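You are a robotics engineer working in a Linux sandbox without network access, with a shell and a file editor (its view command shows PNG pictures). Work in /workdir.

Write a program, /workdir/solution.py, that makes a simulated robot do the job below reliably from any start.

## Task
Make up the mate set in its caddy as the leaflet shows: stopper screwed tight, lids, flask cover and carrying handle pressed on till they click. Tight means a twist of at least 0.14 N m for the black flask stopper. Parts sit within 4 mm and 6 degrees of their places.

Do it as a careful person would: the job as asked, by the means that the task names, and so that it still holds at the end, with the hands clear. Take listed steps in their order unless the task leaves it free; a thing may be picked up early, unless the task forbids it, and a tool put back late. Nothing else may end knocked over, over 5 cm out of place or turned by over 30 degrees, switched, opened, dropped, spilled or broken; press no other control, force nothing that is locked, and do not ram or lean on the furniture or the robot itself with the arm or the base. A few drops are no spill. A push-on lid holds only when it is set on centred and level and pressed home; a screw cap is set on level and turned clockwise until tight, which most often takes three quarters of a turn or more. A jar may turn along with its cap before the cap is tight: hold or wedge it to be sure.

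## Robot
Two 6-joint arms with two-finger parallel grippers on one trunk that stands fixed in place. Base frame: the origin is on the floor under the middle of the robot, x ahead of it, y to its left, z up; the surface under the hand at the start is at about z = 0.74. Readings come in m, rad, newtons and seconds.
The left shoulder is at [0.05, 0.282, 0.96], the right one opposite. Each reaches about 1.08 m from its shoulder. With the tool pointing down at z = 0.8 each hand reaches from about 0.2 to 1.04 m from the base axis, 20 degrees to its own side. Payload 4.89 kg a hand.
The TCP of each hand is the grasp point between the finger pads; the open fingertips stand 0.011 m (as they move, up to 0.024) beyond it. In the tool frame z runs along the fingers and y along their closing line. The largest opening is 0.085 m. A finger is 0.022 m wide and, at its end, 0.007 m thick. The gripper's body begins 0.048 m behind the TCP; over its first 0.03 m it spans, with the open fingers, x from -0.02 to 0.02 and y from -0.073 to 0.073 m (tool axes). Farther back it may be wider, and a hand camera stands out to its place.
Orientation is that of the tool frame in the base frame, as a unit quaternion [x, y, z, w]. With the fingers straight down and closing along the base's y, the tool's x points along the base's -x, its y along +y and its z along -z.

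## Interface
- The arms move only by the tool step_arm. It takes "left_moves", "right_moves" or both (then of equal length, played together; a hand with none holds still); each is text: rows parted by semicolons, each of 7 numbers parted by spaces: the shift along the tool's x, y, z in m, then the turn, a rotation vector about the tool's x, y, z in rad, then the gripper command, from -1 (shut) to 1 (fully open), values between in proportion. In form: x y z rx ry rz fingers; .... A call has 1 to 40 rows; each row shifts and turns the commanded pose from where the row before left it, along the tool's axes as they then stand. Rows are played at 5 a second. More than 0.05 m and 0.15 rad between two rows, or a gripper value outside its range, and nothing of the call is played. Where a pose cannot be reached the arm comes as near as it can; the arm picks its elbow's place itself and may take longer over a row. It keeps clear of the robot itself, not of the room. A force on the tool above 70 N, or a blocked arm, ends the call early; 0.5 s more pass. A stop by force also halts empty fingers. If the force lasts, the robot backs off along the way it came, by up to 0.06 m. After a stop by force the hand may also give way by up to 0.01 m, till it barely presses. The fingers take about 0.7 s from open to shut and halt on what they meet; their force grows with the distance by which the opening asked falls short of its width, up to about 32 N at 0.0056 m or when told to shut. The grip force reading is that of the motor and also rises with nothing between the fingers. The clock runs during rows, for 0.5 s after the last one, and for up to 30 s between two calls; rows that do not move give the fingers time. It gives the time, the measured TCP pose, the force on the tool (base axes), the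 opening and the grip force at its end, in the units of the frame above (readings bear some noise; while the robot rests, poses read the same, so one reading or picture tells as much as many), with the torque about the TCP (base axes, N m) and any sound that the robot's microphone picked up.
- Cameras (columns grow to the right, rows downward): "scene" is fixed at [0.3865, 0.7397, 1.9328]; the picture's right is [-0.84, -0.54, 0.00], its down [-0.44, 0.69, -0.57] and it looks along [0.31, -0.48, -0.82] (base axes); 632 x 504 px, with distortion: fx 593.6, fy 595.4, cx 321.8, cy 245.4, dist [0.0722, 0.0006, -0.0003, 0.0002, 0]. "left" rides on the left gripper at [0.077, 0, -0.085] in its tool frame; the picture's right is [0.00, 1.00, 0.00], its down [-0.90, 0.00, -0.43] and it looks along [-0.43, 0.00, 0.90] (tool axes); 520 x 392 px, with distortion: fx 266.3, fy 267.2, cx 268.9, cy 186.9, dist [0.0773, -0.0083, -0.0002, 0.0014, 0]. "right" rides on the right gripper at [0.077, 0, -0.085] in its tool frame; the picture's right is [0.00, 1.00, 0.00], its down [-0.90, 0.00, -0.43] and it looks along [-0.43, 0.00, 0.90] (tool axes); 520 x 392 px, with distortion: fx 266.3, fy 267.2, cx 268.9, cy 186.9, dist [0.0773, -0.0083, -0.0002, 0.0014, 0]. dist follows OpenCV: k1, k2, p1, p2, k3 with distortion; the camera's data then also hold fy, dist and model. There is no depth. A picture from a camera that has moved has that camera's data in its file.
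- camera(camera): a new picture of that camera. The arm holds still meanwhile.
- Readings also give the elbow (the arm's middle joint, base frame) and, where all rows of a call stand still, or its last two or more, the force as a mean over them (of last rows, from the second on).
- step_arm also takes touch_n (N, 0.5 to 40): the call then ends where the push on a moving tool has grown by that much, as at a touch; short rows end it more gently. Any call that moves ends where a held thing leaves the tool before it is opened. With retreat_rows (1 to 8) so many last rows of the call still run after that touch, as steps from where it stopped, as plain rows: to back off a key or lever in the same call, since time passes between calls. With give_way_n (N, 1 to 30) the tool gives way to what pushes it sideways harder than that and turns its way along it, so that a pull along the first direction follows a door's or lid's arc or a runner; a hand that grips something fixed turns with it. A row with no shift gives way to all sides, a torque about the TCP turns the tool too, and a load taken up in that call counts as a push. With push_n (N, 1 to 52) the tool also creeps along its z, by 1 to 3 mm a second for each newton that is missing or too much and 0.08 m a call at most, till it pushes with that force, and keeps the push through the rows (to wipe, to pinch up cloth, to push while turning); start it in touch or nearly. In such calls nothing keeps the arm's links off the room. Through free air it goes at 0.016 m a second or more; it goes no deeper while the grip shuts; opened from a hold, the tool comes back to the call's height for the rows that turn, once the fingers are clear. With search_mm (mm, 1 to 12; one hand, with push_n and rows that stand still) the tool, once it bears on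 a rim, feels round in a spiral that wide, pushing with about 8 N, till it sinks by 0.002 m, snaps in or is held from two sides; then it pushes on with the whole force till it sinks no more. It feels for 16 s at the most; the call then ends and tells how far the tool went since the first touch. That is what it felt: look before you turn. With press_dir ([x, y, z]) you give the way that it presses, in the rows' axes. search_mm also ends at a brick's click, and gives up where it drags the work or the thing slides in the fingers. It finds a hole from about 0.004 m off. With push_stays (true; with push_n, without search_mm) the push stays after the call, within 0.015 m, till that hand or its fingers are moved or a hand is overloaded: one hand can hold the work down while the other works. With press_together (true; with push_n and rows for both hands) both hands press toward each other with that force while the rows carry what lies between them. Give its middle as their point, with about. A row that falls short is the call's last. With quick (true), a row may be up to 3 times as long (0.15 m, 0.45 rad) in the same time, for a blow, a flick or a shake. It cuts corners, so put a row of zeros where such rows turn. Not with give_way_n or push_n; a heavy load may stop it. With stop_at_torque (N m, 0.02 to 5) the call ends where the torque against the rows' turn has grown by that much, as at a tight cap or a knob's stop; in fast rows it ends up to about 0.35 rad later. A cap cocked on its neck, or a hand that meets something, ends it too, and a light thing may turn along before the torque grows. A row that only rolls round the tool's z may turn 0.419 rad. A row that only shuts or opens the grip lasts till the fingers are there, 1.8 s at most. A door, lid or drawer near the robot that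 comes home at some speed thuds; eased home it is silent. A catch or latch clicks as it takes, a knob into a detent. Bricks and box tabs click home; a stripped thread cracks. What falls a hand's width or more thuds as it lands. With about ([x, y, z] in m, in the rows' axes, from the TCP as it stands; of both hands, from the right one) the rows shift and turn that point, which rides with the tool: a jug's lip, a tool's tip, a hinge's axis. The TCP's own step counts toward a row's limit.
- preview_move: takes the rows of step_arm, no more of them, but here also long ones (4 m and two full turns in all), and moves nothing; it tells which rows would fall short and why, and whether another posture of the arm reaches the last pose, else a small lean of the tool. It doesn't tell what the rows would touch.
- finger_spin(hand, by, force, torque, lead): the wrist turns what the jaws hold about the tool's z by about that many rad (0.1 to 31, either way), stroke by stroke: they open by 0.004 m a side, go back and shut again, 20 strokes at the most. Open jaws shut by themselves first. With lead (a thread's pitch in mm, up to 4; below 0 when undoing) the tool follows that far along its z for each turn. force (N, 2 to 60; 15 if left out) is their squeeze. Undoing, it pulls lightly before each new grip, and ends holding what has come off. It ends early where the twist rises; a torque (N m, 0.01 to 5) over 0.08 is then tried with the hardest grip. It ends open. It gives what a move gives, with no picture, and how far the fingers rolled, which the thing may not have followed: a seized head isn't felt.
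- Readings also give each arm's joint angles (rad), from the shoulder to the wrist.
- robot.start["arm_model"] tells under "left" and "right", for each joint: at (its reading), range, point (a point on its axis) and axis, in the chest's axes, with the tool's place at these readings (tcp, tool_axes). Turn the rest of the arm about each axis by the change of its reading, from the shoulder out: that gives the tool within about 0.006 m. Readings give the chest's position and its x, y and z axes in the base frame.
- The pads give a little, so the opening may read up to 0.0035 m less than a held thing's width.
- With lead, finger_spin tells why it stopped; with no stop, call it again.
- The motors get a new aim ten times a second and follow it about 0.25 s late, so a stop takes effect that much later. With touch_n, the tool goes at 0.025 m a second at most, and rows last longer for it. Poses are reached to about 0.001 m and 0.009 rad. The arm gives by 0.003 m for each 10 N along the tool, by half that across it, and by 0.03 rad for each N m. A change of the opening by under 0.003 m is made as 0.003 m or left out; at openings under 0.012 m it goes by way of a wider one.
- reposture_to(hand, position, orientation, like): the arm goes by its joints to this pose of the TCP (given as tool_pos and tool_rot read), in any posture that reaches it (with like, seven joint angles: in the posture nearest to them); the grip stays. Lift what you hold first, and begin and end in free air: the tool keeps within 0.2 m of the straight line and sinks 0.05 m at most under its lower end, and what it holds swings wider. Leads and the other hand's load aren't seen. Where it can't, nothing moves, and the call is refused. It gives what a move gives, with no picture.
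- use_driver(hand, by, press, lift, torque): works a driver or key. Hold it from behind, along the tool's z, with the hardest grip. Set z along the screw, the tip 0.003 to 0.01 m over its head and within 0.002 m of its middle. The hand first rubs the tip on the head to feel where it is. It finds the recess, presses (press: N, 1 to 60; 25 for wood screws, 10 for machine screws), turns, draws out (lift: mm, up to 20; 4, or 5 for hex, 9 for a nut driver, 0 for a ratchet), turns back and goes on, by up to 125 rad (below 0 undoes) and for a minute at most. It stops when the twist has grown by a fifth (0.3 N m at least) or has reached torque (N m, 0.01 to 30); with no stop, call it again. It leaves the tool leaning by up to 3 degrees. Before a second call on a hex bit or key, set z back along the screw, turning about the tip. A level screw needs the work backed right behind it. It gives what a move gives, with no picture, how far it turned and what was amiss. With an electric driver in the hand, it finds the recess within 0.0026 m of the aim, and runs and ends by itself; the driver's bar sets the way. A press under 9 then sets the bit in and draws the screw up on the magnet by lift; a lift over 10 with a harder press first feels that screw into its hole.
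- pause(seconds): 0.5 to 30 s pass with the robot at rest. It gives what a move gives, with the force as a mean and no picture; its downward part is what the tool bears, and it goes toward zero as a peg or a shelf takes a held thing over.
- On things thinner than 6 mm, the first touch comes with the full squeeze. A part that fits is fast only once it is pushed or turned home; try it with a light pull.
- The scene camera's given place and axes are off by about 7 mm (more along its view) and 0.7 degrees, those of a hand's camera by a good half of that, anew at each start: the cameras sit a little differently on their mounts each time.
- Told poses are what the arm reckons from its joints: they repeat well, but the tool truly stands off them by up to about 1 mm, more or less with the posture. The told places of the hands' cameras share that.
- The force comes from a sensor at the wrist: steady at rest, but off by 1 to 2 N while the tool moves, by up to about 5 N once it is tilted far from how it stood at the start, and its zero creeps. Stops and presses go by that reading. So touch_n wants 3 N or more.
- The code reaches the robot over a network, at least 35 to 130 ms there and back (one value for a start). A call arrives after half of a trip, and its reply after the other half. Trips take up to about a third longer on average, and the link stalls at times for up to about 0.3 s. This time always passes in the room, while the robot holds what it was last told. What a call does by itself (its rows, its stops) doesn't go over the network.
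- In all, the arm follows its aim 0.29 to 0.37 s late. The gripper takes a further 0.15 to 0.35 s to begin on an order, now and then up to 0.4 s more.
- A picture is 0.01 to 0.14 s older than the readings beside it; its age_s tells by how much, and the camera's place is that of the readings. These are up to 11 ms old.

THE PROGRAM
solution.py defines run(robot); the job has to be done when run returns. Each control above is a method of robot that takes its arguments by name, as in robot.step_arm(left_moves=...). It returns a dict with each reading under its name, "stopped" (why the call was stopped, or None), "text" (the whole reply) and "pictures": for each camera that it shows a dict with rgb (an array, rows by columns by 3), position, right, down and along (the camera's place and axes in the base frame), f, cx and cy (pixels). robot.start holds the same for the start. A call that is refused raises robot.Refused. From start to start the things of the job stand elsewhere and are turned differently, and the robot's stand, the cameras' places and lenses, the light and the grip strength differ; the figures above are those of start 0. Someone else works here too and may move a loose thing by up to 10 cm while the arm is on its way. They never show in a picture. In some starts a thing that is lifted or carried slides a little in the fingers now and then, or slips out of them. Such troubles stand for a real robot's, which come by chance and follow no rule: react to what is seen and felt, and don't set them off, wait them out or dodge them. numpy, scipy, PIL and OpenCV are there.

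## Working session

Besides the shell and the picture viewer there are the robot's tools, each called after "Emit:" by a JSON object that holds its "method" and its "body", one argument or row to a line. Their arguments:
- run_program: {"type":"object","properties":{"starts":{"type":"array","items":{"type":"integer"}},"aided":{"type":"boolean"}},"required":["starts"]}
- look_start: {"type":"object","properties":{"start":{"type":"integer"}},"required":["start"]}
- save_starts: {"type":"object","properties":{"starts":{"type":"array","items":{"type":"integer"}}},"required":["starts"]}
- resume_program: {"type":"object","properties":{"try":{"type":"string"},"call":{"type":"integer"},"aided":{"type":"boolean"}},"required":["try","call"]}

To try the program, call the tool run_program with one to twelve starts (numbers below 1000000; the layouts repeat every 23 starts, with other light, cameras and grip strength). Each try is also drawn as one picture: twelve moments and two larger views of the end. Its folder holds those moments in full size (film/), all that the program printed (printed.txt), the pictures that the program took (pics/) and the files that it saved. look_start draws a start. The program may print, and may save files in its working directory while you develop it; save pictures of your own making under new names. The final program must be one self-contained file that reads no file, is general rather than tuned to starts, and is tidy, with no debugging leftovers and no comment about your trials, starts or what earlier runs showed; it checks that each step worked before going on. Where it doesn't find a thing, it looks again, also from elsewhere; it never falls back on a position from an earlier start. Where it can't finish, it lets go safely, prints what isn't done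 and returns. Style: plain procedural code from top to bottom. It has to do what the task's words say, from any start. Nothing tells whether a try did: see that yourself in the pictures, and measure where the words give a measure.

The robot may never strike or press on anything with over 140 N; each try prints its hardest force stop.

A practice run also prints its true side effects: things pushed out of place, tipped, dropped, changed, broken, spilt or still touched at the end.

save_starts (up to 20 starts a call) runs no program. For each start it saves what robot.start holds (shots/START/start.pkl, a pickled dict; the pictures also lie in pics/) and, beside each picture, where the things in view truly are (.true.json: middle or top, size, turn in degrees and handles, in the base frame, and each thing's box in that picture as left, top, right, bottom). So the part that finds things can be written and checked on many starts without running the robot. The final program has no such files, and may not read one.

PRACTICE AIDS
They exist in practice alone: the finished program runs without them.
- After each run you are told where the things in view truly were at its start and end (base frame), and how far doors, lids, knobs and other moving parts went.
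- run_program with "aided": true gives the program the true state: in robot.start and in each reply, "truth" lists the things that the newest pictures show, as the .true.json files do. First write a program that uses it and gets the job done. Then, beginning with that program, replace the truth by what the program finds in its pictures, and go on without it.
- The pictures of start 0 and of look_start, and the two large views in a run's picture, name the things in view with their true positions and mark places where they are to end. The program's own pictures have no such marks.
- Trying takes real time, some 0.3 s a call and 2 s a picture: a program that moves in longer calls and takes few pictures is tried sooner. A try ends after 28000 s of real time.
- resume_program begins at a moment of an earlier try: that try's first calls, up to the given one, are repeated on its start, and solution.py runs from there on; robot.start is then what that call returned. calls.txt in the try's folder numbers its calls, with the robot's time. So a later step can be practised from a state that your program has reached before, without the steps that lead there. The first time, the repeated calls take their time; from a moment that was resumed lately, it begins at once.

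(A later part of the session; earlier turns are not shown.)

```bash
cd /workdir/dev; cat p9_job.py; cat devtail.py
```

```text
# ---------------------------------------------------------------- handling

PECKS = [(0, 0), (0, 1), (0, -1), (1.3, 0), (-1.3, 0), (1.4, 1.8), (-1.4, -1.8), (1.4, -1.8), (-1.4, 1.8), (0, 3), (0, -3)]


def let_go(robot, hand, opening):
    """Opens the fingers and draws them back."""
    arm = arms[hand]
    if arm['held']:
        world[arm['held']], arm['held'] = arm['at'] @ arm['hold'], None
    set_fingers(robot, hand, opening)
    glide(robot, hand, arm['at'] @ pose(-Z * STANDOFF), 0.02)


def close_on(robot, hand, name, tool, width, opening):
    """Comes to a grip (a tool pose in the thing's axes), looking on the way, and shuts the fingers there."""
    arm = arms[hand]
    set_fingers(robot, hand, opening)
    travel(robot, hand, world[name] @ tool @ pose(-Z * STANDOFF))
    views = [look(robot, hand)]
    expect(name, views)
    glide(robot, hand, world[name] @ tool @ pose(-Z * (STANDOFF - 0.01)))
    if not glide(robot, hand, world[name] @ tool, touch_n=6) and confirm(name, views + [look(robot, hand)]):
        set_fingers(robot, hand, 0)
        log('width', arm['width'] * 1000, width * 1000)  # DEV
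        if abs(arm['width'] - width) < 0.004:
            return
    let_go(robot, hand, opening)
    raise Trouble('the fingers did not get hold of the %s' % name)


def take(robot, plan):
    """Grips a thing as planned and lifts it."""
    hand, name = plan['hand'], plan['name']
    arm = arms[hand]
    dev_plan(plan)  # DEV
    park(robot, other(hand))
    close_on(robot, hand, name, plan['take'], plan['width'], plan['opening'])
    off = difference(world.pop(name) @ plan['take'], arm['at'])
    log('grip off', off * 1000)  # DEV
    arm.update(held=name, hold=inverse(plan['grip'] @ nudge(off * [1, 0, 1, 0, 1, 0])), span=plan['width'])
    glide(robot, hand, pose(Z * LIFT) @ arm['at'], 0.02)
    confirm_load(hand, look(robot, hand))


def stance_at(hand, goal):
    """The twin of the goal at which the held thing is best left, and the opening with which to leave it; or None."""
    arm = arms[hand]
    _, room, tool, opening = best_stance(hand, arm['held'], goal, inverse(arm['hold']), arm['span'])
    return (tool @ arm['hold'], opening) if room > -0.001 else None


def above(hand, seat):
    """How high the held thing stands over its seat."""
    return (arms[hand]['at'] @ arms[hand]['hold'])[2, 3] - seat[2, 3]


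def set_down(robot, hand, goals):
    """Sets the held thing down on the table, at the first of the goals that the hand can serve."""
    arm, name = arms[hand], arms[hand]['held']
    goal, opening = next(filter(None, (stance_at(hand, goal) for goal in goals)), (None, None))
    if goal is None:
        raise Trouble('there is no place to set the %s down' % name)
    travel(robot, hand, pose(Z * 0.03) @ goal @ inverse(arm['hold']))
    with contextlib.suppress(Trouble):
        confirm_load(hand, look(robot, hand))
    glide(robot, hand, pose(Z * 0.025) @ goal @ inverse(arm['hold']))
    glide(robot, hand, pose(-Z * 0.008) @ goal @ inverse(arm['hold']), 0.003, touch_n=5)
    log('down', above(hand, goal) * 1000)  # DEV
    let_go(robot, hand, opening)
    world[name] = goal
    confirm(name, [look(robot, hand)])


def put_aside(robot, hand):
    set_down(robot, hand, resting_poses(arms[hand]['held'], arms[hand]['at'][:3, 3]))


def vantage(hand, hover, seat, host):
    """A tool pose near hover from which the camera sees most of the host round the seat, past the load."""
    shifts = [compass(a) * out + Z * up for up in (0, 0.03, 0.07) for out in (0.035, 0.06) for a in circle(8)]
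    tools = np.array([pose(shift) @ hover for shift in shifts if seat[0, 3] + shift[0] > 0.665])
    gaps, merits = clearance(hand, tools, arms[hand]['width'], load_of(hand)), []
    for T, gap in zip(tools, gaps):
        view = taken_from(arms[hand]['view'], T)
        points = edge_marks(view, MODELS[host], world[host], {**world, **view['loads']})[0]
        near = np.exp(-0.5 * (np.linalg.norm(points - seat[:3, 3], axis=1) / 0.06) ** 2)
        merits.append((near / np.linalg.norm(points - camera_of(view)[:3, 3], axis=1)).sum() * np.clip(gap / 0.012, -1, 1))
    return tools[np.argmax(merits)]


def press(robot, hand, force, rows=5):
    down = (arms[hand]['at'][:3, :3].T @ -Z).tolist()
    play(robot, hand, [np.zeros(6)] * rows, push_n=force, press_dir=down)


def insert(robot, hand):
    """Carries the held part over its seat, looks at both, feels it in, presses it home, lets go and looks again."""
    arm, name = arms[hand], arms[hand]['held']
    host, at, entry, caught, _, forces = STEPS[name]
    seat, opening = stance_at(hand, seat_of(name)) or (None, None)
    if seat is None:
        raise Trouble('the %s cannot be put in as it is held' % name)
    local = inverse(world[host]) @ seat
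    park(robot, other(hand))
    travel(robot, hand, vantage(hand, pose(Z * (entry + 20) * MM) @ seat @ inverse(arm['hold']), seat, host))
    view = look(robot, hand)
    confirm_load(hand, view)
    if host != 'caddy':
        confirm('caddy', [view])
    expect(host, [view])
    seat = world[host] @ local
    travel(robot, hand, pose(Z * (entry + 20) * MM) @ seat @ inverse(arm['hold']))
    glide(robot, hand, pose(Z * (entry + 12) * MM) @ seat @ inverse(arm['hold']))
    confirm_load(hand, look(robot, hand))
    dev_truth_host(host)  # DEV
    arm['clicked'], height = False, (entry + 3) * MM
    for x, y in PECKS:
        aim = seat @ pose([x * MM, y * MM, 0]) @ inverse(arm['hold'])
        glide(robot, hand, pose(Z * (height + 0.003)) @ aim)
        glide(robot, hand, pose(-Z * 0.005) @ aim, 0.003, touch_n=5)
        height = above(hand, seat)
        log('touch', (x, y), height * 1000, difference(seat, arm['at'] @ arm['hold']) * 1000)  # DEV
        if height < caught * MM:
            break
    for force in forces if height < caught * MM else ():
        if not arm['clicked']:
            press(robot, hand, force)
            height = above(hand, seat)
            log('pressed', force, height * 1000)  # DEV
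    if height > 0.003 and not arm['clicked']:
        glide(robot, hand, pose(Z * ((entry + 20) * MM - height)) @ arm['at'], 0.02)
        raise Trouble('the %s does not go in' % name)
    if arm['clicked']:
        fastened.add(name)
    let_go(robot, hand, opening)
    world[name], packed[name] = seat, (host, pose(np.array(at) * MM))
    check_seated(name, look(robot, hand))


def press_from_above(robot, name):
    """Presses a part with the tips of the shut fingers; tells whether it clicked."""
    top = facing(Z * (MODELS[name]['hull'][:, 2].max() + 0.012 + fingertip(0)), 0)
    stances = {hand: best_stance(hand, name, world[name], top, 0) for hand in HANDS}
    hand = max(HANDS, key=lambda hand: stances[hand][0])
    _, room, tool, _ = stances[hand]
    if room < 0.002:
        raise Trouble('there is no way to press on the %s' % name)
    park(robot, other(hand))
    set_fingers(robot, hand, 0)
    travel(robot, hand, pose(Z * 0.03) @ tool)
    arms[hand]['clicked'] = False
    glide(robot, hand, pose(-Z * 0.02) @ tool, 0.005, touch_n=5)
    press(robot, hand, 36, 10)
    glide(robot, hand, pose(Z * STANDOFF) @ arms[hand]['at'], 0.02)
    set_fingers(robot, hand, WIDEST)
    check_seated(name, look(robot, hand))
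    return arms[hand]['clicked']


def turn_stopper(robot, hand, top, span):
    """Turns the stopper in strokes of that span from the pose top, till it is snug, and then on in small steps."""
    arm, snug = arms[hand], False
    for _ in range(int(20 / span) + 3):
        set_fingers(robot, hand, 0)
        if abs(arm['width'] - 0.04) > 0.004:
            raise Trouble('the fingers did not get hold of the stopper')
        if snug:
            for _ in range(12):
                play(robot, hand, [np.r_[0, 0, 0, 0, 0, 0.07]] + [np.zeros(6)] * 2)
                log('twist', arm['twist'] * 100)  # DEV
                if arm['twist'] > 2.5 * TIGHT:
                    break
            if arm['twist'] > 1.5 * TIGHT:
                return
        rolls = [] if snug else [np.r_[0, 0, 0, 0, 0, span / 30]] * 30
        snug = bool(rolls and play(robot, hand, rolls, push_n=5, stop_at_torque=TIGHT)['stopped']) or arm['twist'] > TIGHT
        set_fingers(robot, hand, 0.056)
        play(robot, hand, steps_along(sweep(hand, arm['at'], top, 0.047)))
    raise Trouble('the stopper does not get tight')


def screw_tight(robot):
    """One hand holds the flask while the other screws the stopper in."""
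    helper, tool, stroke = plan_screwing()
    worker, flask = other(helper), world['flask']
    log('screw', helper, tool[:3, 3] * 1000, tool[:3, 2] * 100, len(stroke))  # DEV
    park(robot, worker)
    close_on(robot, helper, 'flask', inverse(flask) @ tool, 0.0552, 0.075)
    world['flask'] = flask
    try:
        set_fingers(robot, worker, 0.056)
        travel(robot, worker, stroke[0] @ pose(-Z * STANDOFF))
        view = look(robot, worker)
        expect('flask', [view])
        check_seated('stopper', view)
        dev_truth_host('flask')  # DEV
        top = pose((world['flask'] - flask)[:3, 3] * [1, 1, 0]) @ stroke[0]
        glide(robot, worker, top @ pose(-Z * 0.03))
        if glide(robot, worker, top, touch_n=6):
            raise Trouble('the fingers met something at the stopper')
        turn_stopper(robot, worker, top, (len(stroke) - 1) * np.pi / 12)
        fastened.add('stopper')
        packed['stopper'] = ('flask', pose(Z * 0.129))
        world['stopper'] = world['flask'] @ packed['stopper'][1]
    finally:
        let_go(robot, worker, 0.056)
        look(robot, worker)  # DEV
        dev_twist()  # DEV
        park(robot, worker)
        let_go(robot, helper, 0.075)


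# ---------------------------------------------------------------- the job

TIGHT = 0.14
FASTENING = ('stopper', 'red lid', 'green lid', 'cover', 'handle')
STEPS = {   # part: what it goes on and where; heights over that at which it enters and is surely in (mm); steepest grip; pushes
    'divider 1': ('caddy', (-68, 0, 8), 38, 30, 30, [14]),
    'divider 2': ('caddy', (0, 0, 8), 38, 30, 30, [14]),
    'divider 3': ('caddy', (68, 0, 8), 38, 30, 30, [14]),
    'green tin': ('caddy', (-34, 0, 8), 66, 6, 60, [6]),
    'red tin': ('caddy', (34, 0, 8), 66, 6, 60, [6]),
    'mate': ('caddy', (102, 0, 8), 66, 6, 60, [6]),
    'flask': ('caddy', (-102, 0, 8), 66, 6, 60, [6]),
    'stopper': ('flask', (0, 0, 134.5), 8, 3, 30, []),
    'pourer 1': ('green tin', (0, 0, 69), 7, 4, 20, [18]),
    'pourer 2': ('red tin', (0, 0, 69), 7, 4, 20, [18]),
    'red lid': ('red tin', (0, 0, 64.5), 31, 6, 20, [12, 18, 24]),
    'green lid': ('green tin', (0, 0, 64.5), 31, 6, 20, [12, 18, 24]),
    'cover': ('flask', (0, 0, 126), 31, 6, 20, [12, 18, 24]),
    'straw': ('caddy', (-68, -50, 6), 50, 40, 40, [5]),
    'brush': ('caddy', (68, -50, 6), 50, 40, 40, [5]),
    'handle': ('caddy', (0, 0, 18), 28, 20, 20, [12, 18, 24])}

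fastened = set()    # the parts that have clicked or been screwed tight, and the caddy once it stands at its working place


def holder(name):
    return next((hand for hand in HANDS if arms[hand]['held'] == name), None)


def seat_of(name):
    return world[STEPS[name][0]] @ pose(np.array(STEPS[name][1]) * MM)


def seated(name):
    """Whether a part rests at its seat, as far as can be seen."""
    if name not in world:
        return False
    shift = apply(world[name], MODELS[name]['centre']) - apply(seat_of(name), MODELS[name]['centre'])
    return np.hypot(*shift[:2]) < 0.005 and abs(shift[2]) < 0.008 and angle(world[name][:3, 2], Z) < 0.2


def check_seated(name, view):
    confirm('caddy', [view])
    if not confirm(name, [view]) or not seated(name):
        del packed[name]
        raise Trouble('the %s does not sit in its place' % name)


def undone():
    return [name for name in STEPS if name not in packed or name in FASTENING and name not in fastened]


def fetch(robot, name, mishaps):
    """Takes a part so that it can be put in; first changes its attitude or clears a neighbour away if need be."""
    for _ in range(6):
        world[name] = levelled(name, world[name])
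        if name not in RACKS and (mishaps or name == 'stopper') or angle(world[name][:3, 2], Z) > (0.1 if name in RACKS else 0.001):
            inspect(robot, name)
        plan = plan_move(name, world[name], [seat_of(name)], STEPS[name][4])
        if not plan and name in RACKS:
            plan = plan_move(name, world[name], [seat_of(name)], 90)
        if plan:
            return take(robot, plan)
        plan = plan_aside(name, lying=angle(world[name][:3, 2], Z) > 1) or plan_clearing(name)
        if not plan:
            break
        take(robot, plan)
        set_down(robot, plan['hand'], [plan['goal']])
    raise Trouble('there is no way to grip the %s' % name)


def place_caddy(robot):
    """Sets the caddy where both hands can work on it."""
    goals = caddy_places() if 'caddy' in world else []
    if not holder('caddy'):
        plan = plan_move('caddy', world['caddy'], goals[:5], 20)
        if not plan:
            raise Trouble('there is no way to move the caddy')
        take(robot, plan)
        arms[plan['hand']]['goals'] = [plan['goal']] + goals[:5]
    set_down(robot, holder('caddy'), arms[holder('caddy')]['goals'])
    fastened.add('caddy')


def pack(robot, name, mishaps):
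    """Puts one part in its place, checks it and fastens it."""
    if holder(name) and (mishaps % 2 == 0 or not stance_at(holder(name), seat_of(name))):
        put_aside(robot, holder(name))
    if name not in packed and not seated(name):
        fastened.discard(name)
        if not holder(name):
            fetch(robot, name, mishaps)
        insert(robot, holder(name))
    packed.setdefault(name, (STEPS[name][0], pose(np.array(STEPS[name][1]) * MM)))
    if name == 'stopper' and name not in fastened:
        screw_tight(robot)
    elif name in FASTENING and name not in fastened:
        if not press_from_above(robot, name) and mishaps < 2:
            raise Trouble('the %s did not click' % name)
        fastened.add(name)
    dev_truth(name)  # DEV


def recover(robot, number):
    """After a mishap: feels whether the loads are still there, and looks at the whole table again."""
    for hand in HANDS:
        name, arms[hand]['held'] = arms[hand]['held'], None
        if name:
            set_fingers(robot, hand, 0)
            arms[hand]['held'] = name if arms[hand]['width'] > 0.003 else None
        glide(robot, hand, raised(hand, arms[hand]['at'], min(arms[hand]['at'][2, 3] + 0.05, 1.1)), 0.02)
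    look_again(robot, number)


def work(robot):
    """Takes the steps in their order. After a mishap it looks round and tries again; at the end it looks round once more."""
    mishaps, shaken, checked = collections.Counter(), False, False
    while True:
        name = 'caddy' if 'caddy' not in fastened else (undone() + ['set'])[0]
        if name == 'set' and checked:
            return
        try:
            if shaken or name == 'set':
                recover(robot, mishaps[name] // 2 + (name in missing() and mishaps[name] == 0))
                shaken, checked = False, name == 'set'
                continue
            dev_checkpoint(name)  # DEV
            for hand in HANDS:
                if arms[hand]['held'] not in (None, name):
                    put_aside(robot, hand)
            if name in missing():
                raise Trouble('the %s is not to be seen' % name)
            if name == 'caddy':
                place_caddy(robot)
            else:
                pack(robot, name, mishaps[name])
        except (Trouble, robot.Refused) as trouble:
            log('TROUBLE', trouble)  # DEV
            mishaps[name], shaken = mishaps[name] + 1, True
            if mishaps[name] > 6:
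                raise Trouble(trouble)


def run(robot):
    for hand, side in zip(HANDS, BOTH):
        arms[hand] = dict(side=side, base=np.array(robot.start['chest position']) + [0.06, 0.42 * side, 0], grip=1.0,
                          offset=np.zeros(3), held=None, hold=None, clicked=False, camera=CAMERA, white=np.full(3, 160.0))
    note_readings(robot.start, HANDS)
    learn_room(robot)
    finish(robot)


def finish(robot):
    try:
        work(robot)
    except Trouble as trouble:
        print('Stopped: %s.' % trouble)
    for hand in HANDS:
        with contextlib.suppress(Trouble, robot.Refused):
            if arms[hand]['held']:
                put_aside(robot, hand)
            park(robot, hand)
    print('Not done: %s.' % ', '.join(undone()) if undone() else 'The set is made up.')


# ================================================================ DEV
import pickle, sys, time, traceback, copy, os
np.set_printoptions(precision=1, suppress=True, linewidth=200)
DEV = dict(calls=0, file=None, t=0, pics=0, robot=None, truth=None)


def log(*a):
    text = ' '.join('%.1f' % v if isinstance(v, float) else str(v) for v in a)
    if DEV['file']:
        DEV['file'].write(text + '\n'); DEV['file'].flush()
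    else:
        print(text)


def dev_state():
    return dict(world=dict(world), packed=dict(packed), arms={h: {k: v for k, v in a.items() if k != 'view'} for h, a in arms.items()},
                extra={k: copy.deepcopy(globals()[k]) for k in globals().get('DEV_EXTRA', ())}, calls=DEV['calls'])


def dev_checkpoint(label):
    log('==== %s call %d t %.0f' % (label, DEV['calls'], DEV['t']))
    if DEV['file']:
        pickle.dump(dev_state(), open('state_%d.pkl' % DEV['calls'], 'wb'))


def dev_verdict(what, name, A, B, v, axes=STILL):
    c = MODELS[name]['centre']
    d = axes[:3, :3].T @ (apply(B, c) - apply(A, c)) * 1000
    r = np.degrees(axes[:3, :3].T @ Rotation.from_matrix(B[:3, :3] @ A[:3, :3].T).as_rotvec())
    log('  %s %s' % (what, name), d, r, 'n%d e%.0f w%.0f c%.0f' % (v['count'], v['edges'] * 100, v['weakest'] * 100, v['colour'] * 100))


def dev_plan(p):
    t, l = world[p['name']] @ p['take'], p['leave'] @ p['grip']
    log('plan', p['name'], p['hand'], 'pitch %.0f lean %.0f/%.0f roll %.0f/%.0f open %.0f/%.0f room %.1f/%.1f' % (
        np.degrees(angle(p['grip'][:3, 2], -Z)), np.degrees(angle(t[:3, 2], -Z)), np.degrees(angle(l[:3, 2], -Z)),
        np.degrees(joints(p['hand'], t)[5]), np.degrees(joints(p['hand'], l)[5]), p['opening'] * 1000, p['parting'] * 1000,
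        p['room'][0] * 1000, p['room'][1] * 1000), 'to', p['leave'][:3, 3] * 1000)


def dev_report(views):
    for hand in HANDS:
        log('mount', hand, difference(CAMERA, arms[hand]['camera']) * 1000)
    for name in FIXTURES + LOOSE:
        if name not in world:
            log(name, 'MISSING'); continue
        T = world[name]; c = apply(T, MODELS[name]['centre']); v = judge(best_views(views, c, 4), name, T)
        log(' ', name, c * 1000, 'y%.0f T%.0f' % (np.degrees(heading(T)), np.degrees(angle(T[:3, 2], Z))),
            'n%d e%.0f w%.0f c%.0f' % (v['count'], v['edges'] * 100, v['weakest'] * 100, v['colour'] * 100))


def dev_truth(name):
    T = world[name]; c = apply(T, MODELS[name]['centre']); C = world['caddy']
    things = DEV['truth']['things'] if isinstance(DEV['truth'], dict) else DEV['truth']
    if not things:
        return
    mine = [t for t in things if SHORTS.get(t['name']) == name.rstrip(' 123')]
    if not mine:
        return
    t = min(mine, key=lambda t: np.linalg.norm(t['centre'] - c))
    k = [t for t in things if t['name'] == 'mate caddy']
    if k:
        C = flat(*k[0]['centre'][:2], 0.74, np.radians(k[0]['yaw'])) @ pose([0, 0.0105, 0])
    log('  TRUTH', t['name'], apply(inverse(C), t['centre']) * 1000, 'T', t['tilt'], 'ftz', t.get('foot_top_z'), 'est-true', (c - t['centre']) * 1000)


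DEV_EXTRA = ('fastened',)
SHORTS = {'mate caddy':'caddy','caddy divider':'divider','slim blue flask':'flask','small wooden mate':'mate','steel mate straw':'straw','straw brush':'brush','green yerba tin':'green tin','red sugar tin':'red tin','white pourer':'pourer','black flask stopper':'stopper','steel flask cover':'cover','green tin lid':'green lid','red tin lid':'red lid'}


def dev_true(name, T):
    c = apply(T, MODELS[name]['centre'])
    things = DEV['truth']['things'] if isinstance(DEV['truth'], dict) else DEV['truth']
    mine = [t for t in things or () if SHORTS.get(t['name']) == name.rstrip(' 123')]
    if mine:
        t = min(mine, key=lambda t: np.linalg.norm(t['centre'] - c))
        return 'est-true %s T%.0f/%d' % ((c - t['centre']) * 1000, np.degrees(angle(T[:3, 2], Z)), t['tilt'])
    return ''


def dev_held(hand, T):
    text = dev_true(arms[hand]['held'], T)
    if text: log('     held', text)


def dev_rest(name):
    log('     rest', name, apply(world[name], MODELS[name]['centre']) * 1000, dev_true(name, world[name]))


def dev_truth_host(name):
    text = dev_true(name, world[name])
    if text: log('     host', name, text)


def dev_twist():
    things = DEV['truth']['things'] if isinstance(DEV['truth'], dict) else DEV['truth']
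    log('   truth', [(t['name'][-7:], t['yaw'], t.get('foot_top_z')) for t in things or () if ('flask' in t['name'] and 'cover' not in t['name'])])


class Spy:
    def __init__(self, robot):
        self.robot, self.start, self.Refused = robot, robot.start, robot.Refused
        self.tape = open('tape.pkl', 'wb')
        self.save('start', {}, robot.start)

    def save(self, name, kw, reply):
        r = dict(reply)
        r['pictures'] = {c: dict(p, rgb=cv2.imencode('.png', p['rgb'])[1]) for c, p in (reply.get('pictures') or {}).items()} if name in ('camera', 'start') else {}
        pickle.dump((DEV['calls'], name, kw, r, dev_state() if name == 'camera' else None), self.tape); self.tape.flush()

    def __getattr__(self, name):
        def call(**kw):
            DEV['calls'] += 1
            try:
                reply = getattr(self.robot, name)(**kw)
            except self.robot.Refused as e:
                log('#%d REFUSED' % DEV['calls'], name, str(e)); raise
            self.save(name, kw, reply)
            DEV['t'] = reply.get('t', DEV['t'])
            if name == 'camera':
                log('#%d pic %s' % (DEV['calls'], kw['camera']))
                DEV['truth'] = reply.get('truth')
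                return reply
            hand = kw.get('hand') or ('left' if 'left_moves' in kw else 'right')
            opts = {k: v for k, v in kw.items() if not k.endswith('_moves') and k not in ('press_dir', 'hand')}
            extra = [l for l in reply['text'].split('\n') if l and not l.startswith(('left_', 'right_', 't:', 'chest', 'truth')) and 'joints allow' not in l]
            extra = [l.split('; the commanded')[0].replace('the force on the tool changed by as much as was asked', 'touch').replace('stopped in row', 'stop').replace(' (left hand)', '').replace(' (right hand)', '') for l in extra]
            if opts or extra or reply['stopped']:
                log('#%d t%.0f %s %s' % (DEV['calls'], DEV['t'], name[:4], hand[0]), opts, 'F', np.array(reply[hand + '_force']),
                    'M', np.array(reply[hand + '_moment']) * 100, 'w%.1f' % (reply[hand + '_gripper_width'] * 1000), ' | '.join(extra)[:400])
            return reply
        return call


real_run = run


def run(robot):
    DEV['file'] = open('log.txt', 'w')
    t0 = time.process_time()
    try:
        if RESUME:
            S = pickle.load(open(RESUME, 'rb'))
            world.update(S['world']); packed.update(S['packed']); arms.update(S['arms']); DEV['calls'] = S['calls']
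            for k, v in S['extra'].items():
                globals()[k].clear(); (globals()[k].update if isinstance(v, (dict, set)) else globals()[k].extend)(v)
            for a in arms.values():
                a.setdefault('clicked', False)
            spy = Spy(robot)
            if 'left_tool_pos' in robot.start:
                note_readings(robot.start, HANDS)
            for h in HANDS:
                look(spy, h)
            ENTRY(spy)
        else:
            real_run(Spy(robot))
    except Exception:
        log(traceback.format_exc()); print(traceback.format_exc()[-500:])
    log('END t %.0f cpu %.0f' % (DEV['t'], time.process_time() - t0))
    print('t %.0f cpu %.0f packed %d troubles %d' % (DEV['t'], time.process_time() - t0, len(packed), open('log.txt').read().count('TROUBLE')))
```

```bash
cd /workdir/dev; cat p5_see.py
```

```text
# ---------------------------------------------------------------- pictures

def make_view(hand, picture):
    """A picture with everything that is needed to draw the models into it."""
    u, _, v = np.linalg.svd(np.column_stack([picture['right'], picture['down'], picture['along']]))
    view = dict(hand=hand, focus=np.array([picture['f'], picture['fy']]), middle=np.array([picture['cx'], picture['cy']]),
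                bend=picture['dist'], image=cv2.GaussianBlur(picture['rgb'].astype(np.float32), (0, 0), 0.6))
    view = taken_from(view, pose(picture['position'], u @ v) @ inverse(CAMERA))
    view['glare'] = view['image'][..., 0] > 244
    view['image'] *= 160 / table_colour(view)
    return view


def taken_from(view, tool):
    """The view with its hand, fingers and load at that tool pose."""
    arm = arms[view['hand']]
    balls = gripper_balls(arm['width'])
    balls = balls[balls[:, 3] < 0.015]
    return dict(view, tool=tool, width=arm['width'], balls=np.c_[apply(tool, balls[:, :3]), balls[:, 3]],
                loads={a['held']: (tool if a is arm else a['at']) @ a['hold'] for a in arms.values() if a['held']})


def table_colour(view):
    """The colour in which the table top shows; it is the white balance of the picture."""
    points = table_grid(0.012)
    points = points[(points[:, 0] < 1.02) & (np.abs(points[:, 1] - 0.08) < 0.42)] + Z * world['table'][2, 3]
    samples = value_at(view['image'], pixels(view, apply(inverse(camera_of(view)), points[in_sight(view, points, {})])))
    samples = samples[(np.abs(samples / (samples[:, 1:2] + 1) - [1, 1, 0.95]) < 0.11).all(1) & (samples[:, 1] > 60)]
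    if len(samples) > 40:
        arms[view['hand']]['white'] = np.median(samples, axis=0)
    return arms[view['hand']]['white']


def table_grid(step):
    return np.stack(np.meshgrid(np.arange(0.61, 1.17, step), np.arange(-0.62, 0.8, step), 0), -1).reshape(-1, 3)


def camera_of(view):
    return view['tool'] @ arms[view['hand']]['camera']


def pixels(view, points):
    """Where points, given in the camera's axes, lie in the picture."""
    depth = np.maximum(points[..., 2], 0.01)
    x, y = points[..., 0] / depth, points[..., 1] / depth
    r = np.minimum(x * x + y * y, 3)
    k1, k2, p1, p2 = view['bend'][:4]
    gain = 1 + r * (k1 + k2 * r) + 2 * (p1 * y + p2 * x)
    return np.stack([x * gain + p2 * r, y * gain + p1 * r], -1) * view['focus'] + view['middle']


def in_frame(view, spots):
    height, width = view['image'].shape[:2]
    return (spots[..., 0] > 4) & (spots[..., 1] > 4) & (spots[..., 0] < width - 5) & (spots[..., 1] < height - 20)


def in_sight(view, points, things):
    """Which points of the room the view shows, with the fingers and the things (name: pose) in the way."""
    camera = camera_of(view)
    eye, local = camera[:3, 3], apply(inverse(camera), points)
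    seen = in_frame(view, pixels(view, local)) & (local[:, 2] > 0.03)
    which = np.flatnonzero(seen)
    if not len(which):
        return seen
    far = np.linalg.norm(points[which] - eye, axis=1, keepdims=True)
    rays = (points[which] - eye) / far

    def passes(middles, radii):
        ahead = rays @ (middles - eye).T
        along = np.minimum(np.maximum(ahead, 0), far)
        return along * (along - 2 * ahead) < radii ** 2 - dot(middles - eye, middles - eye)

    free = ~passes(view['balls'][:, :3], view['balls'][:, 3] + 0.0015).any(1)
    solid = [(MODELS[name], T) for name, T in things.items() if 'kind' in MODELS[name]]
    close = passes(np.array([apply(T, m['centre']) for m, T in solid]).reshape(-1, 3), np.array([m['reach'] for m, _ in solid]))
    for k in np.flatnonzero(close.any(0)):
        near, back = np.flatnonzero(free & close[:, k]), inverse(solid[k][1])
        free[near] = ~hidden(solid[k][0], apply(back, points[which[near]]), apply(back, eye), -0.0003)
    seen[which] = free
    return seen


def edge_marks(view, m, T, things):
    """The visible edge points of a model: where they are in the room and the picture, and the edges' normals there."""
    camera = camera_of(view)
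    points, ways, real = outline(m, apply(inverse(T), camera[:3, 3]))
    if things is not None:
        real &= in_sight(view, apply(T, points), things)
    points, ways = points[real], ways[real]
    local = apply(inverse(camera) @ T, points)
    spots = pixels(view, local)
    ahead = pixels(view, apply(inverse(camera) @ T, points + ways * 1e-4)) - spots
    length = np.linalg.norm(ahead, axis=1)
    keep = length * local[:, 2] / view['focus'][0] > 0.25e-4
    return apply(T, points[keep]), spots[keep], ahead[keep, ::-1] * [1, -1] / length[keep, None]


def nearest_edges(view, spots, normals, span):
    """How far along its normal each spot lies from an edge of the picture, and how clear that edge is (0 to 1)."""
    if not len(spots):
        return np.zeros(0), np.zeros(0)
    ticks = np.arange(-span - 1, span + 1.01, 0.5)
    across = spots[:, None] + normals[:, None] * ticks[:, None]
    profile = 0
    for shift in (-1.5, 0, 1.5):
        grid = (across + normals[:, None, ::-1] * [-shift, shift]).astype(np.float32)
        profile = profile + cv2.remap(view['image'], grid, None, cv2.INTER_LINEAR, borderMode=cv2.BORDER_REPLICATE) / 3
    slope = np.linalg.norm(profile[:, 2:] - profile[:, :-2], axis=2)
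    before, here, after = slope[:, :-2], slope[:, 1:-1], slope[:, 2:]
    merit = ((here >= after) & (here > before)) * np.sqrt(here) * np.exp(-0.5 * (ticks[2:-2] / span) ** 2)
    best = np.arange(len(spots)), merit.argmax(1)
    a, b, c = before[best], here[best], after[best]
    offsets = ticks[2:-2][best[1]] + np.clip(0.25 * (a - c) / np.minimum(a - 2 * b + c, -1e-6), -0.25, 0.25)
    return offsets, (merit[best] > 0) * b * b / (b * b + 100)


def pads_model(width):
    """The edges of the finger pads, which stand at known places in every picture of a hand."""
    tip, half, edges = fingertip(width) / MM, width / 2 / MM, []
    for s in BOTH:
        edges += [line([x, s * (half + y), tip - 35], [x, s * (half + y), tip - 6], 3)
                  for x, y in ((11.2, 1.5), (11.2, 6.6), (-10.5, -0.1))]
        edges.append(line([11.2, s * (half + 2.3), tip - 38.5], [11.2, s * (half + 6), tip - 38.5], 1))
        edges.append(line([-5, s * half, tip - 1.4], [5, s * half, tip - 1.4], 2))
    return model(edges=edges)


def fit(views, priors, spans=(6, 3, 2), mounts=()):
    """Moves things till their edges meet those of the pictures, and returns their poses.

    priors gives for each name a pose, the axes in which it may be off, and by how much (three shifts, three turns).
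    The camera mounts of the hands in mounts are corrected along with them.
    """
    names = list(priors) + list(mounts)
    frames = {name: pose(apply(T, MODELS[name]['centre']), axes[:3, :3]) for name, (T, axes, _) in priors.items()}
    stiffness = np.concatenate([priors[name][2] for name in priors] + [MOUNT_PLAY] * len(mounts)) ** -2.0
    state = np.concatenate([np.zeros(6)] * len(priors) + [difference(CAMERA, arms[hand]['camera']) for hand in mounts]).reshape(-1, 6)

    def poses():
        return {name: F @ nudge(state[k]) @ inverse(F) @ priors[name][0] for k, (name, F) in enumerate(frames.items())}

    for span in spans:
        rows, misses, weights, now = [], [], [], poses()
        for view in views:
            camera, calibrating = camera_of(view), view['hand'] in mounts
            marks = {name: edge_marks(view, MODELS[name], T, {**world, **view['loads'], **now}) for name, T in now.items()}
            if calibrating:
                marks['pads'] = edge_marks(view, pads_model(view['width']), view['tool'], None)
            for name, (points, spots, normals) in marks.items():
                offsets, clear = nearest_edges(view, spots, normals, span)
                local = apply(inverse(camera), points)
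                pull = np.c_[normals, -dot(normals, local[:, :2]) / local[:, 2]] * view['focus'][0] / local[:, 2:]
                row = np.zeros((len(points), len(names), 6))
                if name in frames:
                    own = pull @ camera[:3, :3].T @ frames[name][:3, :3]
                    row[:, names.index(name)] = np.c_[own, np.cross(apply(inverse(frames[name]), points) - state[names.index(name), :3], own)]
                if calibrating:
                    row[:, names.index(view['hand'])] = -np.c_[pull, np.cross(local, pull)]
                rows.append(row.reshape(len(points), 6 * len(names)))
                misses.append(offsets)
                weights.append(clear)
        rows, misses, weights = np.vstack(rows), np.concatenate(misses), np.concatenate(weights)
        step = np.zeros(state.size)
        for width in (1, 0.6, 0.4, 0.3, 0.3):
            weighted = rows.T * weights / (1 + ((misses - rows @ step) / (span * width)) ** 2) ** 2
            step = np.linalg.solve(weighted @ rows + np.diag(stiffness), weighted @ misses - stiffness * state.ravel())
        state += step.reshape(-1, 6)
        for hand in mounts:
            arms[hand]['camera'] = CAMERA @ nudge(state[names.index(hand)])
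    return poses()


PALETTE = [   # as in COLOURS: log brightness, log red / green and log blue / green against the table, and their play
    (-0.05, 0.0, 0.0, 0.25, 0.022, 0.025), (-0.05, 0.22, -0.29, 0.25, 0.05, 0.055), (-0.8, 0.44, -0.33, 0.38, 0.08, 0.14),
    (-0.85, -0.2, 0.29, 0.3, 0.1, 0.1), (-0.6, -0.26, -0.52, 0.4, 0.1, 0.17), (-0.5, 0.95, -0.08, 0.5, 0.2, 0.14),
    (-0.3, 0.29, -1.15, 0.2, 0.06, 0.35), (0.33, 0.05, 0.02, 0.15, 0.04, 0.04), (-1.0, 0.08, 0.0, 0.38, 0.05, 0.05),
    (-0.25, 0.14, -0.12, 0.3, 0.06, 0.09), (-1.4, 0.3, -0.12, 0.3, 0.09, 0.07)]
MOUNT_PLAY = np.array([0.005, 0.005, 0.005, 0.012, 0.012, 0.012])
FLAT = np.array([0.02, 0.02, 0.0003, 0.001, 0.001, 0.2])
FREE = np.array([0.01, 0.01, 0.01, 0.3, 0.3, 0.3])


def value_at(chart, spots):
    spots = np.rint(spots).astype(int)
    return chart[np.clip(spots[..., 1], 0, chart.shape[0] - 1), np.clip(spots[..., 0], 0, chart.shape[1] - 1)]


def as_bytes(layers):
    return np.dstack([np.clip(layer * 255 + 0.5, 1, 255).astype(np.uint8) for layer in layers])


def shades(view):
    """For each pixel, how well it suits each of the colours (1 to 255; 0 on the fingers)."""
    if 'shades' not in view:
        r, g, b = np.moveaxis(np.log((view['image'] + 1) / 160), 2, 0)
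        warmth = np.where(view['glare'], np.maximum(r - g, 0.8 * (g - b)), r - g)
        features = np.log(view['image'].mean(2) / 160 + 0.01), warmth, b - g
        odds = []
        for shade in PALETTE:
            off = sum(((value - mean) / play) ** 2 for value, mean, play in zip(features, shade[:3], shade[3:]))
            odds.append((1 + off / 4) ** -4 / float(np.sqrt(np.prod(shade[3:]))))
        share = dict(zip(COLOURS, odds / (sum(odds) + 0.002)))
        share['steel'], share['white'] = share['steel'] + share['white'], share['white'] + share['steel'] / 3
        share['dark'], share['brown'] = share['dark'] + share['brown'] + share['black'], share['brown'] + share['dark']
        view['shades'] = as_bytes(list(share.values()))
        local = apply(inverse(camera_of(view)), view['balls'][:, :3])
        sizes = view['balls'][:, 3] / np.maximum(local[:, 2], 0.01) * view['focus'][0]
        fingers = np.zeros(r.shape, np.uint8)
        for spot, size in zip(np.rint(pixels(view, local)).astype(int).tolist(), sizes):
            cv2.circle(fingers, spot, int(size * 1.1 + 4), 1, -1)
        view['shades'][fingers > 0] = 0
    return view['shades']


def ridges(view, blur):
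    """For eight directions of the normal, how clear an edge there is near each pixel."""
    if ('ridges', blur) not in view:
        gx, gy = (cv2.Sobel(view['image'], cv2.CV_32F, *d) / 8 for d in ((1, 0), (0, 1)))
        xx, xy, yy = (np.einsum('ijk,ijk->ij', a, b) for a, b in ((gx, gx), (gx, gy), (gy, gy)))
        clear, normal = (xx + yy) / (xx + yy + 100), np.arctan2(2 * xy, xx - yy)
        layers = [cv2.GaussianBlur(clear * np.exp(4.3 * (np.cos(normal - float(a)) - 1)), (0, 0), blur) for a in circle(8)]
        view['ridges', blur] = as_bytes([layer * blur / 1.2 for layer in layers])
    return view['ridges', blur]


def ridge_support(view, spots, normals, blur):
    layer = np.rint(np.arctan2(normals[:, 1], normals[:, 0]) * 8 / np.pi).astype(int) % 8
    chart = ridges(view, blur)
    x, y = (np.clip(np.rint(spots[..., k]).astype(int), 0, chart.shape[1 - k] - 1) for k in (0, 1))
    return chart[y, x, layer] / 255


def find_mount(hand, views):
    """Finds from the finger pads where the camera sits on the hand."""
    arms[hand]['camera'] = CAMERA
    ticks = np.arange(-14, 14.1, 1) * MM
    shifts = np.stack(np.meshgrid(ticks, ticks, ticks[::2]), -1).reshape(-1, 3)
    support = 0
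    for view in views:
        points, _, normals = edge_marks(view, pads_model(view['width']), view['tool'], None)
        local = apply(inverse(camera_of(view)), points[::2])
        support = support + ridge_support(view, pixels(view, local - shifts[:, None]), normals[::2], 1.5).mean(1)
    arms[hand]['camera'] = CAMERA @ pose(shifts[support.argmax()])
    fit(views, {}, (3, 2, 2), [hand])
```

```bash
cd /workdir/dev; cat p6_find.py
```

```text
# ---------------------------------------------------------------- finding things

def skin_marks(view, m, T, things):
    """The visible skin points of a model in the room, their colours, and how squarely the camera sees them."""
    points = apply(T, m['skin'])
    rays = camera_of(view)[:3, 3] - points
    square = dot(m['normals'] @ T[:3, :3].T, rays) / np.linalg.norm(rays, axis=1) - 0.15
    front = np.flatnonzero(square > 0)
    front = front[in_sight(view, points[front], things)]
    return points[front], m['colours'][front], square[front]


def suits(view, points, colours):
    chart, spots = shades(view), np.rint(pixels(view, apply(inverse(camera_of(view)), points))).astype(int)
    match = chart[np.clip(spots[..., 1], 0, chart.shape[0] - 1), np.clip(spots[..., 0], 0, chart.shape[1] - 1), colours] / 255
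    return np.where(colours == COLOURS.index('steel'), 0.45 + 0.4 * match, match)


def judge(views, name, T):
    """How well the pictures bear out a thing at that pose.

    Gives the number of its edge points in sight, the share of them that lie on an edge, the share of its skin that
    has the right colour, and the evidence of both together.
    """
    m, edges, matches, weights, ways = MODELS[name], [[]], [[]], [[]], [np.zeros((0, 2))]
    for view in views:
        things = {**world, **view['loads'], name: T}
        _, spots, normals = edge_marks(view, m, T, things)
        apart = np.unique(spots // 3 @ [1, 1000], return_index=True)[1]
        camera, spots, normals = camera_of(view), spots[apart], normals[apart]
        blur = np.clip(0.25 / np.linalg.norm(apply(T, m['centre']) - camera[:3, 3]), 0.9, 1.6) + 0.5 * (m['kind'] == 'board')
        offsets, clear = nearest_edges(view, spots, normals, 2 if blur < 1.2 else 3)
        edges.append(clear * np.exp(-0.5 * (offsets / blur) ** 2))
        ways.append(normals @ camera[:2, :2].T)
        points, colours, square = skin_marks(view, m, T, things)
        matches.append(suits(view, points, colours))
        weights.append(square)
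    edges, matches, weights, ways = map(np.concatenate, (edges, matches, weights, ways))
    facing_each = (ways @ np.array([compass(a)[:2] for a in circle(12) / 2]).T) ** 4
    return dict(count=len(edges), edges=edges.sum() / (len(edges) + 1), colour=(matches @ weights + 1) / (weights.sum() + 2),
                weakest=((edges @ facing_each + 0.5) / (facing_each.sum(0) + 1)).min(),
                evidence=(edges - 0.35).sum() + 1.5 * (matches - 0.5) @ weights)


def ground(points):
    """The height of the table or of the board on it under each point."""
    heights = np.full(points.shape[:-1], world['table'][2, 3])
    for name in ('left board', 'right board'):
        if name in world:
            local = apply(inverse(world[name]), points)
            heights[(np.abs(local[..., :2]) < MODELS[name]['halves'][0, :2]).all(-1)] = world[name][2, 3]
    return heights


def settle(m, R, point, places):
    """Poses of a model, turned by R, that rest on the ground with that point of the model over each of the places."""
    hull = (m['hull'] - point) @ R[:3, :3].T
    feet = hull[hull[:, 2] < hull[:, 2].min() + 0.012]
    feet = np.vstack([feet[::len(feet) // 40 + 1], feet[feet[:, 2].argmin()]])
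    poses = np.tile(R, (len(places), 1, 1))
    poses[:, :3, 3] = places - R[:3, :3] @ point
    poses[:, 2, 3] += (ground(places[:, None] + feet) - places[:, None, 2] - feet[:, 2]).max(1)
    return poses


def attitudes(m):
    """The ways in which a thing of this kind may stand or lie."""
    def around(count, tilt, span=2 * np.pi):
        return [turn(Z * (a - np.pi) * span / 2 / np.pi) @ turn(tilt) for a in circle(count)]

    if m['kind'] == 'board':
        return around(18, Z * 0, np.pi / 2)
    if m['kind'] == 'leaflet':
        return around(12, Y * 0.52, np.pi / 3)
    if m['kind'] == 'caddy':
        return around(48, Z * 0)
    if m['kind'] == 'plate':
        return around(8, Y * np.pi / 2, np.pi / 2) + around(12, Z * 0, np.pi)
    if m['kind'] == 'arch':
        return around(60, X * np.pi / 2)
    lying = around(int(np.clip(m['reach'] / 0.0025, 12, 36)), Y * np.pi / 2)
    if m['size'] < 0.01:
        return lying
    return [np.eye(4), turn(X * np.pi)] + around(5, Y * 0.33) + (around(8, Y * 1.05) if m['reach'] < 0.04 else []) + lying


def likely_places(name, views, count):
    """Places on the table at which several views show a patch of the thing's colour."""
    m, places = MODELS[name], table_grid(0.006)
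    if m['kind'] == 'leaflet':
        return [np.array([1.16, y, ground(places[:1])[0] + 0.1]) for y in np.arange(-0.3, 0.45, 0.1)]
    places[:, 2] = ground(places) + min(m['size'], 0.025)
    votes, voters = np.zeros((2, len(places)))
    for view in views:
        camera = camera_of(view)
        size = m['size'] * view['focus'][0] / (camera[2, 3] - world['table'][2, 3])
        chart = shades(view)[..., COLOURS.index(m['colour'])] / 255
        inner, outer = (cv2.blur(chart, (int(size * k) | 1,) * 2) for k in (1.4, 4))
        backdrop = cv2.blur(shades(view)[..., :2].sum(2) / 255, (int(size * 4) | 1,) * 2)
        spots = pixels(view, apply(inverse(camera), places))
        seen = in_frame(view, spots) & (value_at(shades(view)[..., 0], spots) > 0)
        votes += seen * value_at((inner - 0.8 * outer) * (0.25 + backdrop), spots)
        voters += seen
    votes /= voters + 1
    for known, T in world.items():
        if known != name and MODELS[known].get('kind') != 'board' and known != 'table':
            which = np.flatnonzero(votes > 0.02)
            votes[which[distance(MODELS[known], apply(inverse(T), places[which])) < 0.01]] = 0
    found = []
    while len(found) < count and votes.max() > 0.02:
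        peak = place = places[votes.argmax()]
        for _ in range(4):
            weights = (np.linalg.norm(places - place, axis=1) < 0.8 * min(m['reach'], 0.15)) * (votes > 0.4 * votes.max())
            place = weights @ places / weights.sum()
        found.append(place)
        for spent in (peak, place):
            votes[np.linalg.norm(places - spent, axis=1) < max(0.04, 0.7 * m['reach'])] = 0
    return found


def best_views(views, point, count):
    """The views that show that point, the nearest first."""
    showing = [view for view in views if in_sight(view, point[None] + Z * 0.02, {})[0]]
    return sorted(showing, key=lambda view: np.linalg.norm(camera_of(view)[:3, 3] - point))[:count]


def patch_of(m):
    """The skin points that have a model's main colour."""
    return m['skin'][m['colours'] == COLOURS.index(m['colour'])]


def rough_poses(name, views, place):
    """Tries the thing in every attitude round a place; returns the best pose for each attitude, the best first."""
    m = MODELS[name]
    patch = patch_of(m)
    anchor = patch.mean(0)
    span = np.clip(0.5 * np.linalg.norm(patch - anchor, axis=1).max(), 0.02, 0.06)
    ticks = np.linspace(-span, span, 2 * int(np.clip(span / 0.0039, 4, 9)) + 1)
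    places = place + np.stack(np.meshgrid(ticks, ticks, 0), -1).reshape(-1, 3)
    trials = []
    for R in attitudes(m):
        poses = settle(m, R, anchor, places)
        if m['kind'] == 'board':
            poses[:, 2, 3] = world['table'][2, 3] + 0.011
        T, scores = poses[len(poses) // 2], np.zeros(len(poses))
        shifts = poses[:, None, :3, 3] - T[:3, 3]
        for view in views:
            points, _, normals = edge_marks(view, m, T, {name: T})
            skip = len(points) // 50 + 1
            spots = pixels(view, apply(inverse(camera_of(view)), points[::skip] + shifts))
            blur = 2 + (span > 0.05) + 2 * (np.linalg.norm(camera_of(view)[:3, 3] - place) < 0.3)
            scores += (ridge_support(view, spots, normals[::skip], int(blur)) - 0.25).sum(1) * skip
            points, colours, square = skin_marks(view, m, T, {name: T})
            skip = len(points) // 40 + 1
            scores += (suits(view, points[::skip] + shifts, colours[::skip]) - 0.5) @ square[::skip] * skip
        trials.append((scores.max(), poses[scores.argmax()]))
    return [T for _, T in sorted(trials, key=lambda trial: -trial[0])]


def headroom(name, T):
    """How far each point of a thing stands over the ground."""
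    points = apply(T, MODELS[name]['hull'])
    return points[:, 2] - ground(points)


def refine(name, views, T, spans):
    """The pose near T that suits the views best without sinking into the ground."""
    if MODELS[name]['kind'] in ('board', 'caddy', 'leaflet'):
        return fit(views, {name: (T, STILL, FLAT)}, spans)[name]
    T = fit(views, {name: (T, STILL, FREE)}, spans)[name]
    for _ in range(2):
        depth = world['table'][2, 3] - apply(T, MODELS[name]['hull'])[:, 2].min()
        depth = max(depth, -np.percentile(headroom(name, T), 3))
        if depth > 0.001:
            T = fit(views, {name: (pose(Z * depth) @ T, STILL, FREE * [1, 1, 0.001, 1, 1, 1])}, (3, 2))[name]
    return T


def convincing(verdict):
    return verdict['count'] > 12 and verdict['edges'] > 0.4 and verdict['colour'] > 0.45


def plausible(name, T):
    """Whether a thing could rest there: on something, and not deep in anything."""
    m = MODELS[name]
    if m['kind'] == 'board':
        return True
    points, lowest = apply(T, m['hull']), np.percentile(headroom(name, T), 1)
    gaps = [distance(MODELS[known], apply(inverse(U), points)) for known, U in world.items()
            if known not in (name, 'table', 'beyond')]
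    return (lowest > -0.006 and min([lowest] + [gap.min() for gap in gaps]) < 0.006
            and not any((gap < -0.002).mean() > 0.4 or (m['size'] > 0.01 and np.median(gap) < 0.001) for gap in gaps))


def findings(name, views, poses, spans):
    """Those of the poses that hold up when they are refined, each with its evidence and the verdict on it."""
    found = []
    for T in poses:
        T = refine(name, views, T, spans)
        verdict = judge(views, name, T)
        if convincing(verdict) and plausible(name, T):
            found.append(dict(verdict, evidence=verdict['evidence'] / len(views), pose=T))
    return found


def adopt_best(name, found):
    if found:
        world[name] = max(found, key=lambda finding: finding['evidence'])['pose']
    return bool(found)


def search(name, views, guesses=()):
    """Looks for a thing in the views, first at the guesses and then everywhere. Notes its pose if it is found."""
    m, found = MODELS[name], []
    for guess in guesses:
        near = best_views(views, apply(guess, m['centre']), 4)
        found += findings(name, near, [guess], (5, 3, 2, 2)) if near else []
    for place in [] if found else likely_places(name, views, 5):
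        near, spans = best_views(views, place, 4), (9, 6, 3, 2) if m['reach'] > 0.1 else (5, 3, 2, 2)
        found += findings(name, near, rough_poses(name, near, place)[:4], spans) if near else []
        if any(finding['weakest'] > 0.6 for finding in found):
            break
    return adopt_best(name, found)
```

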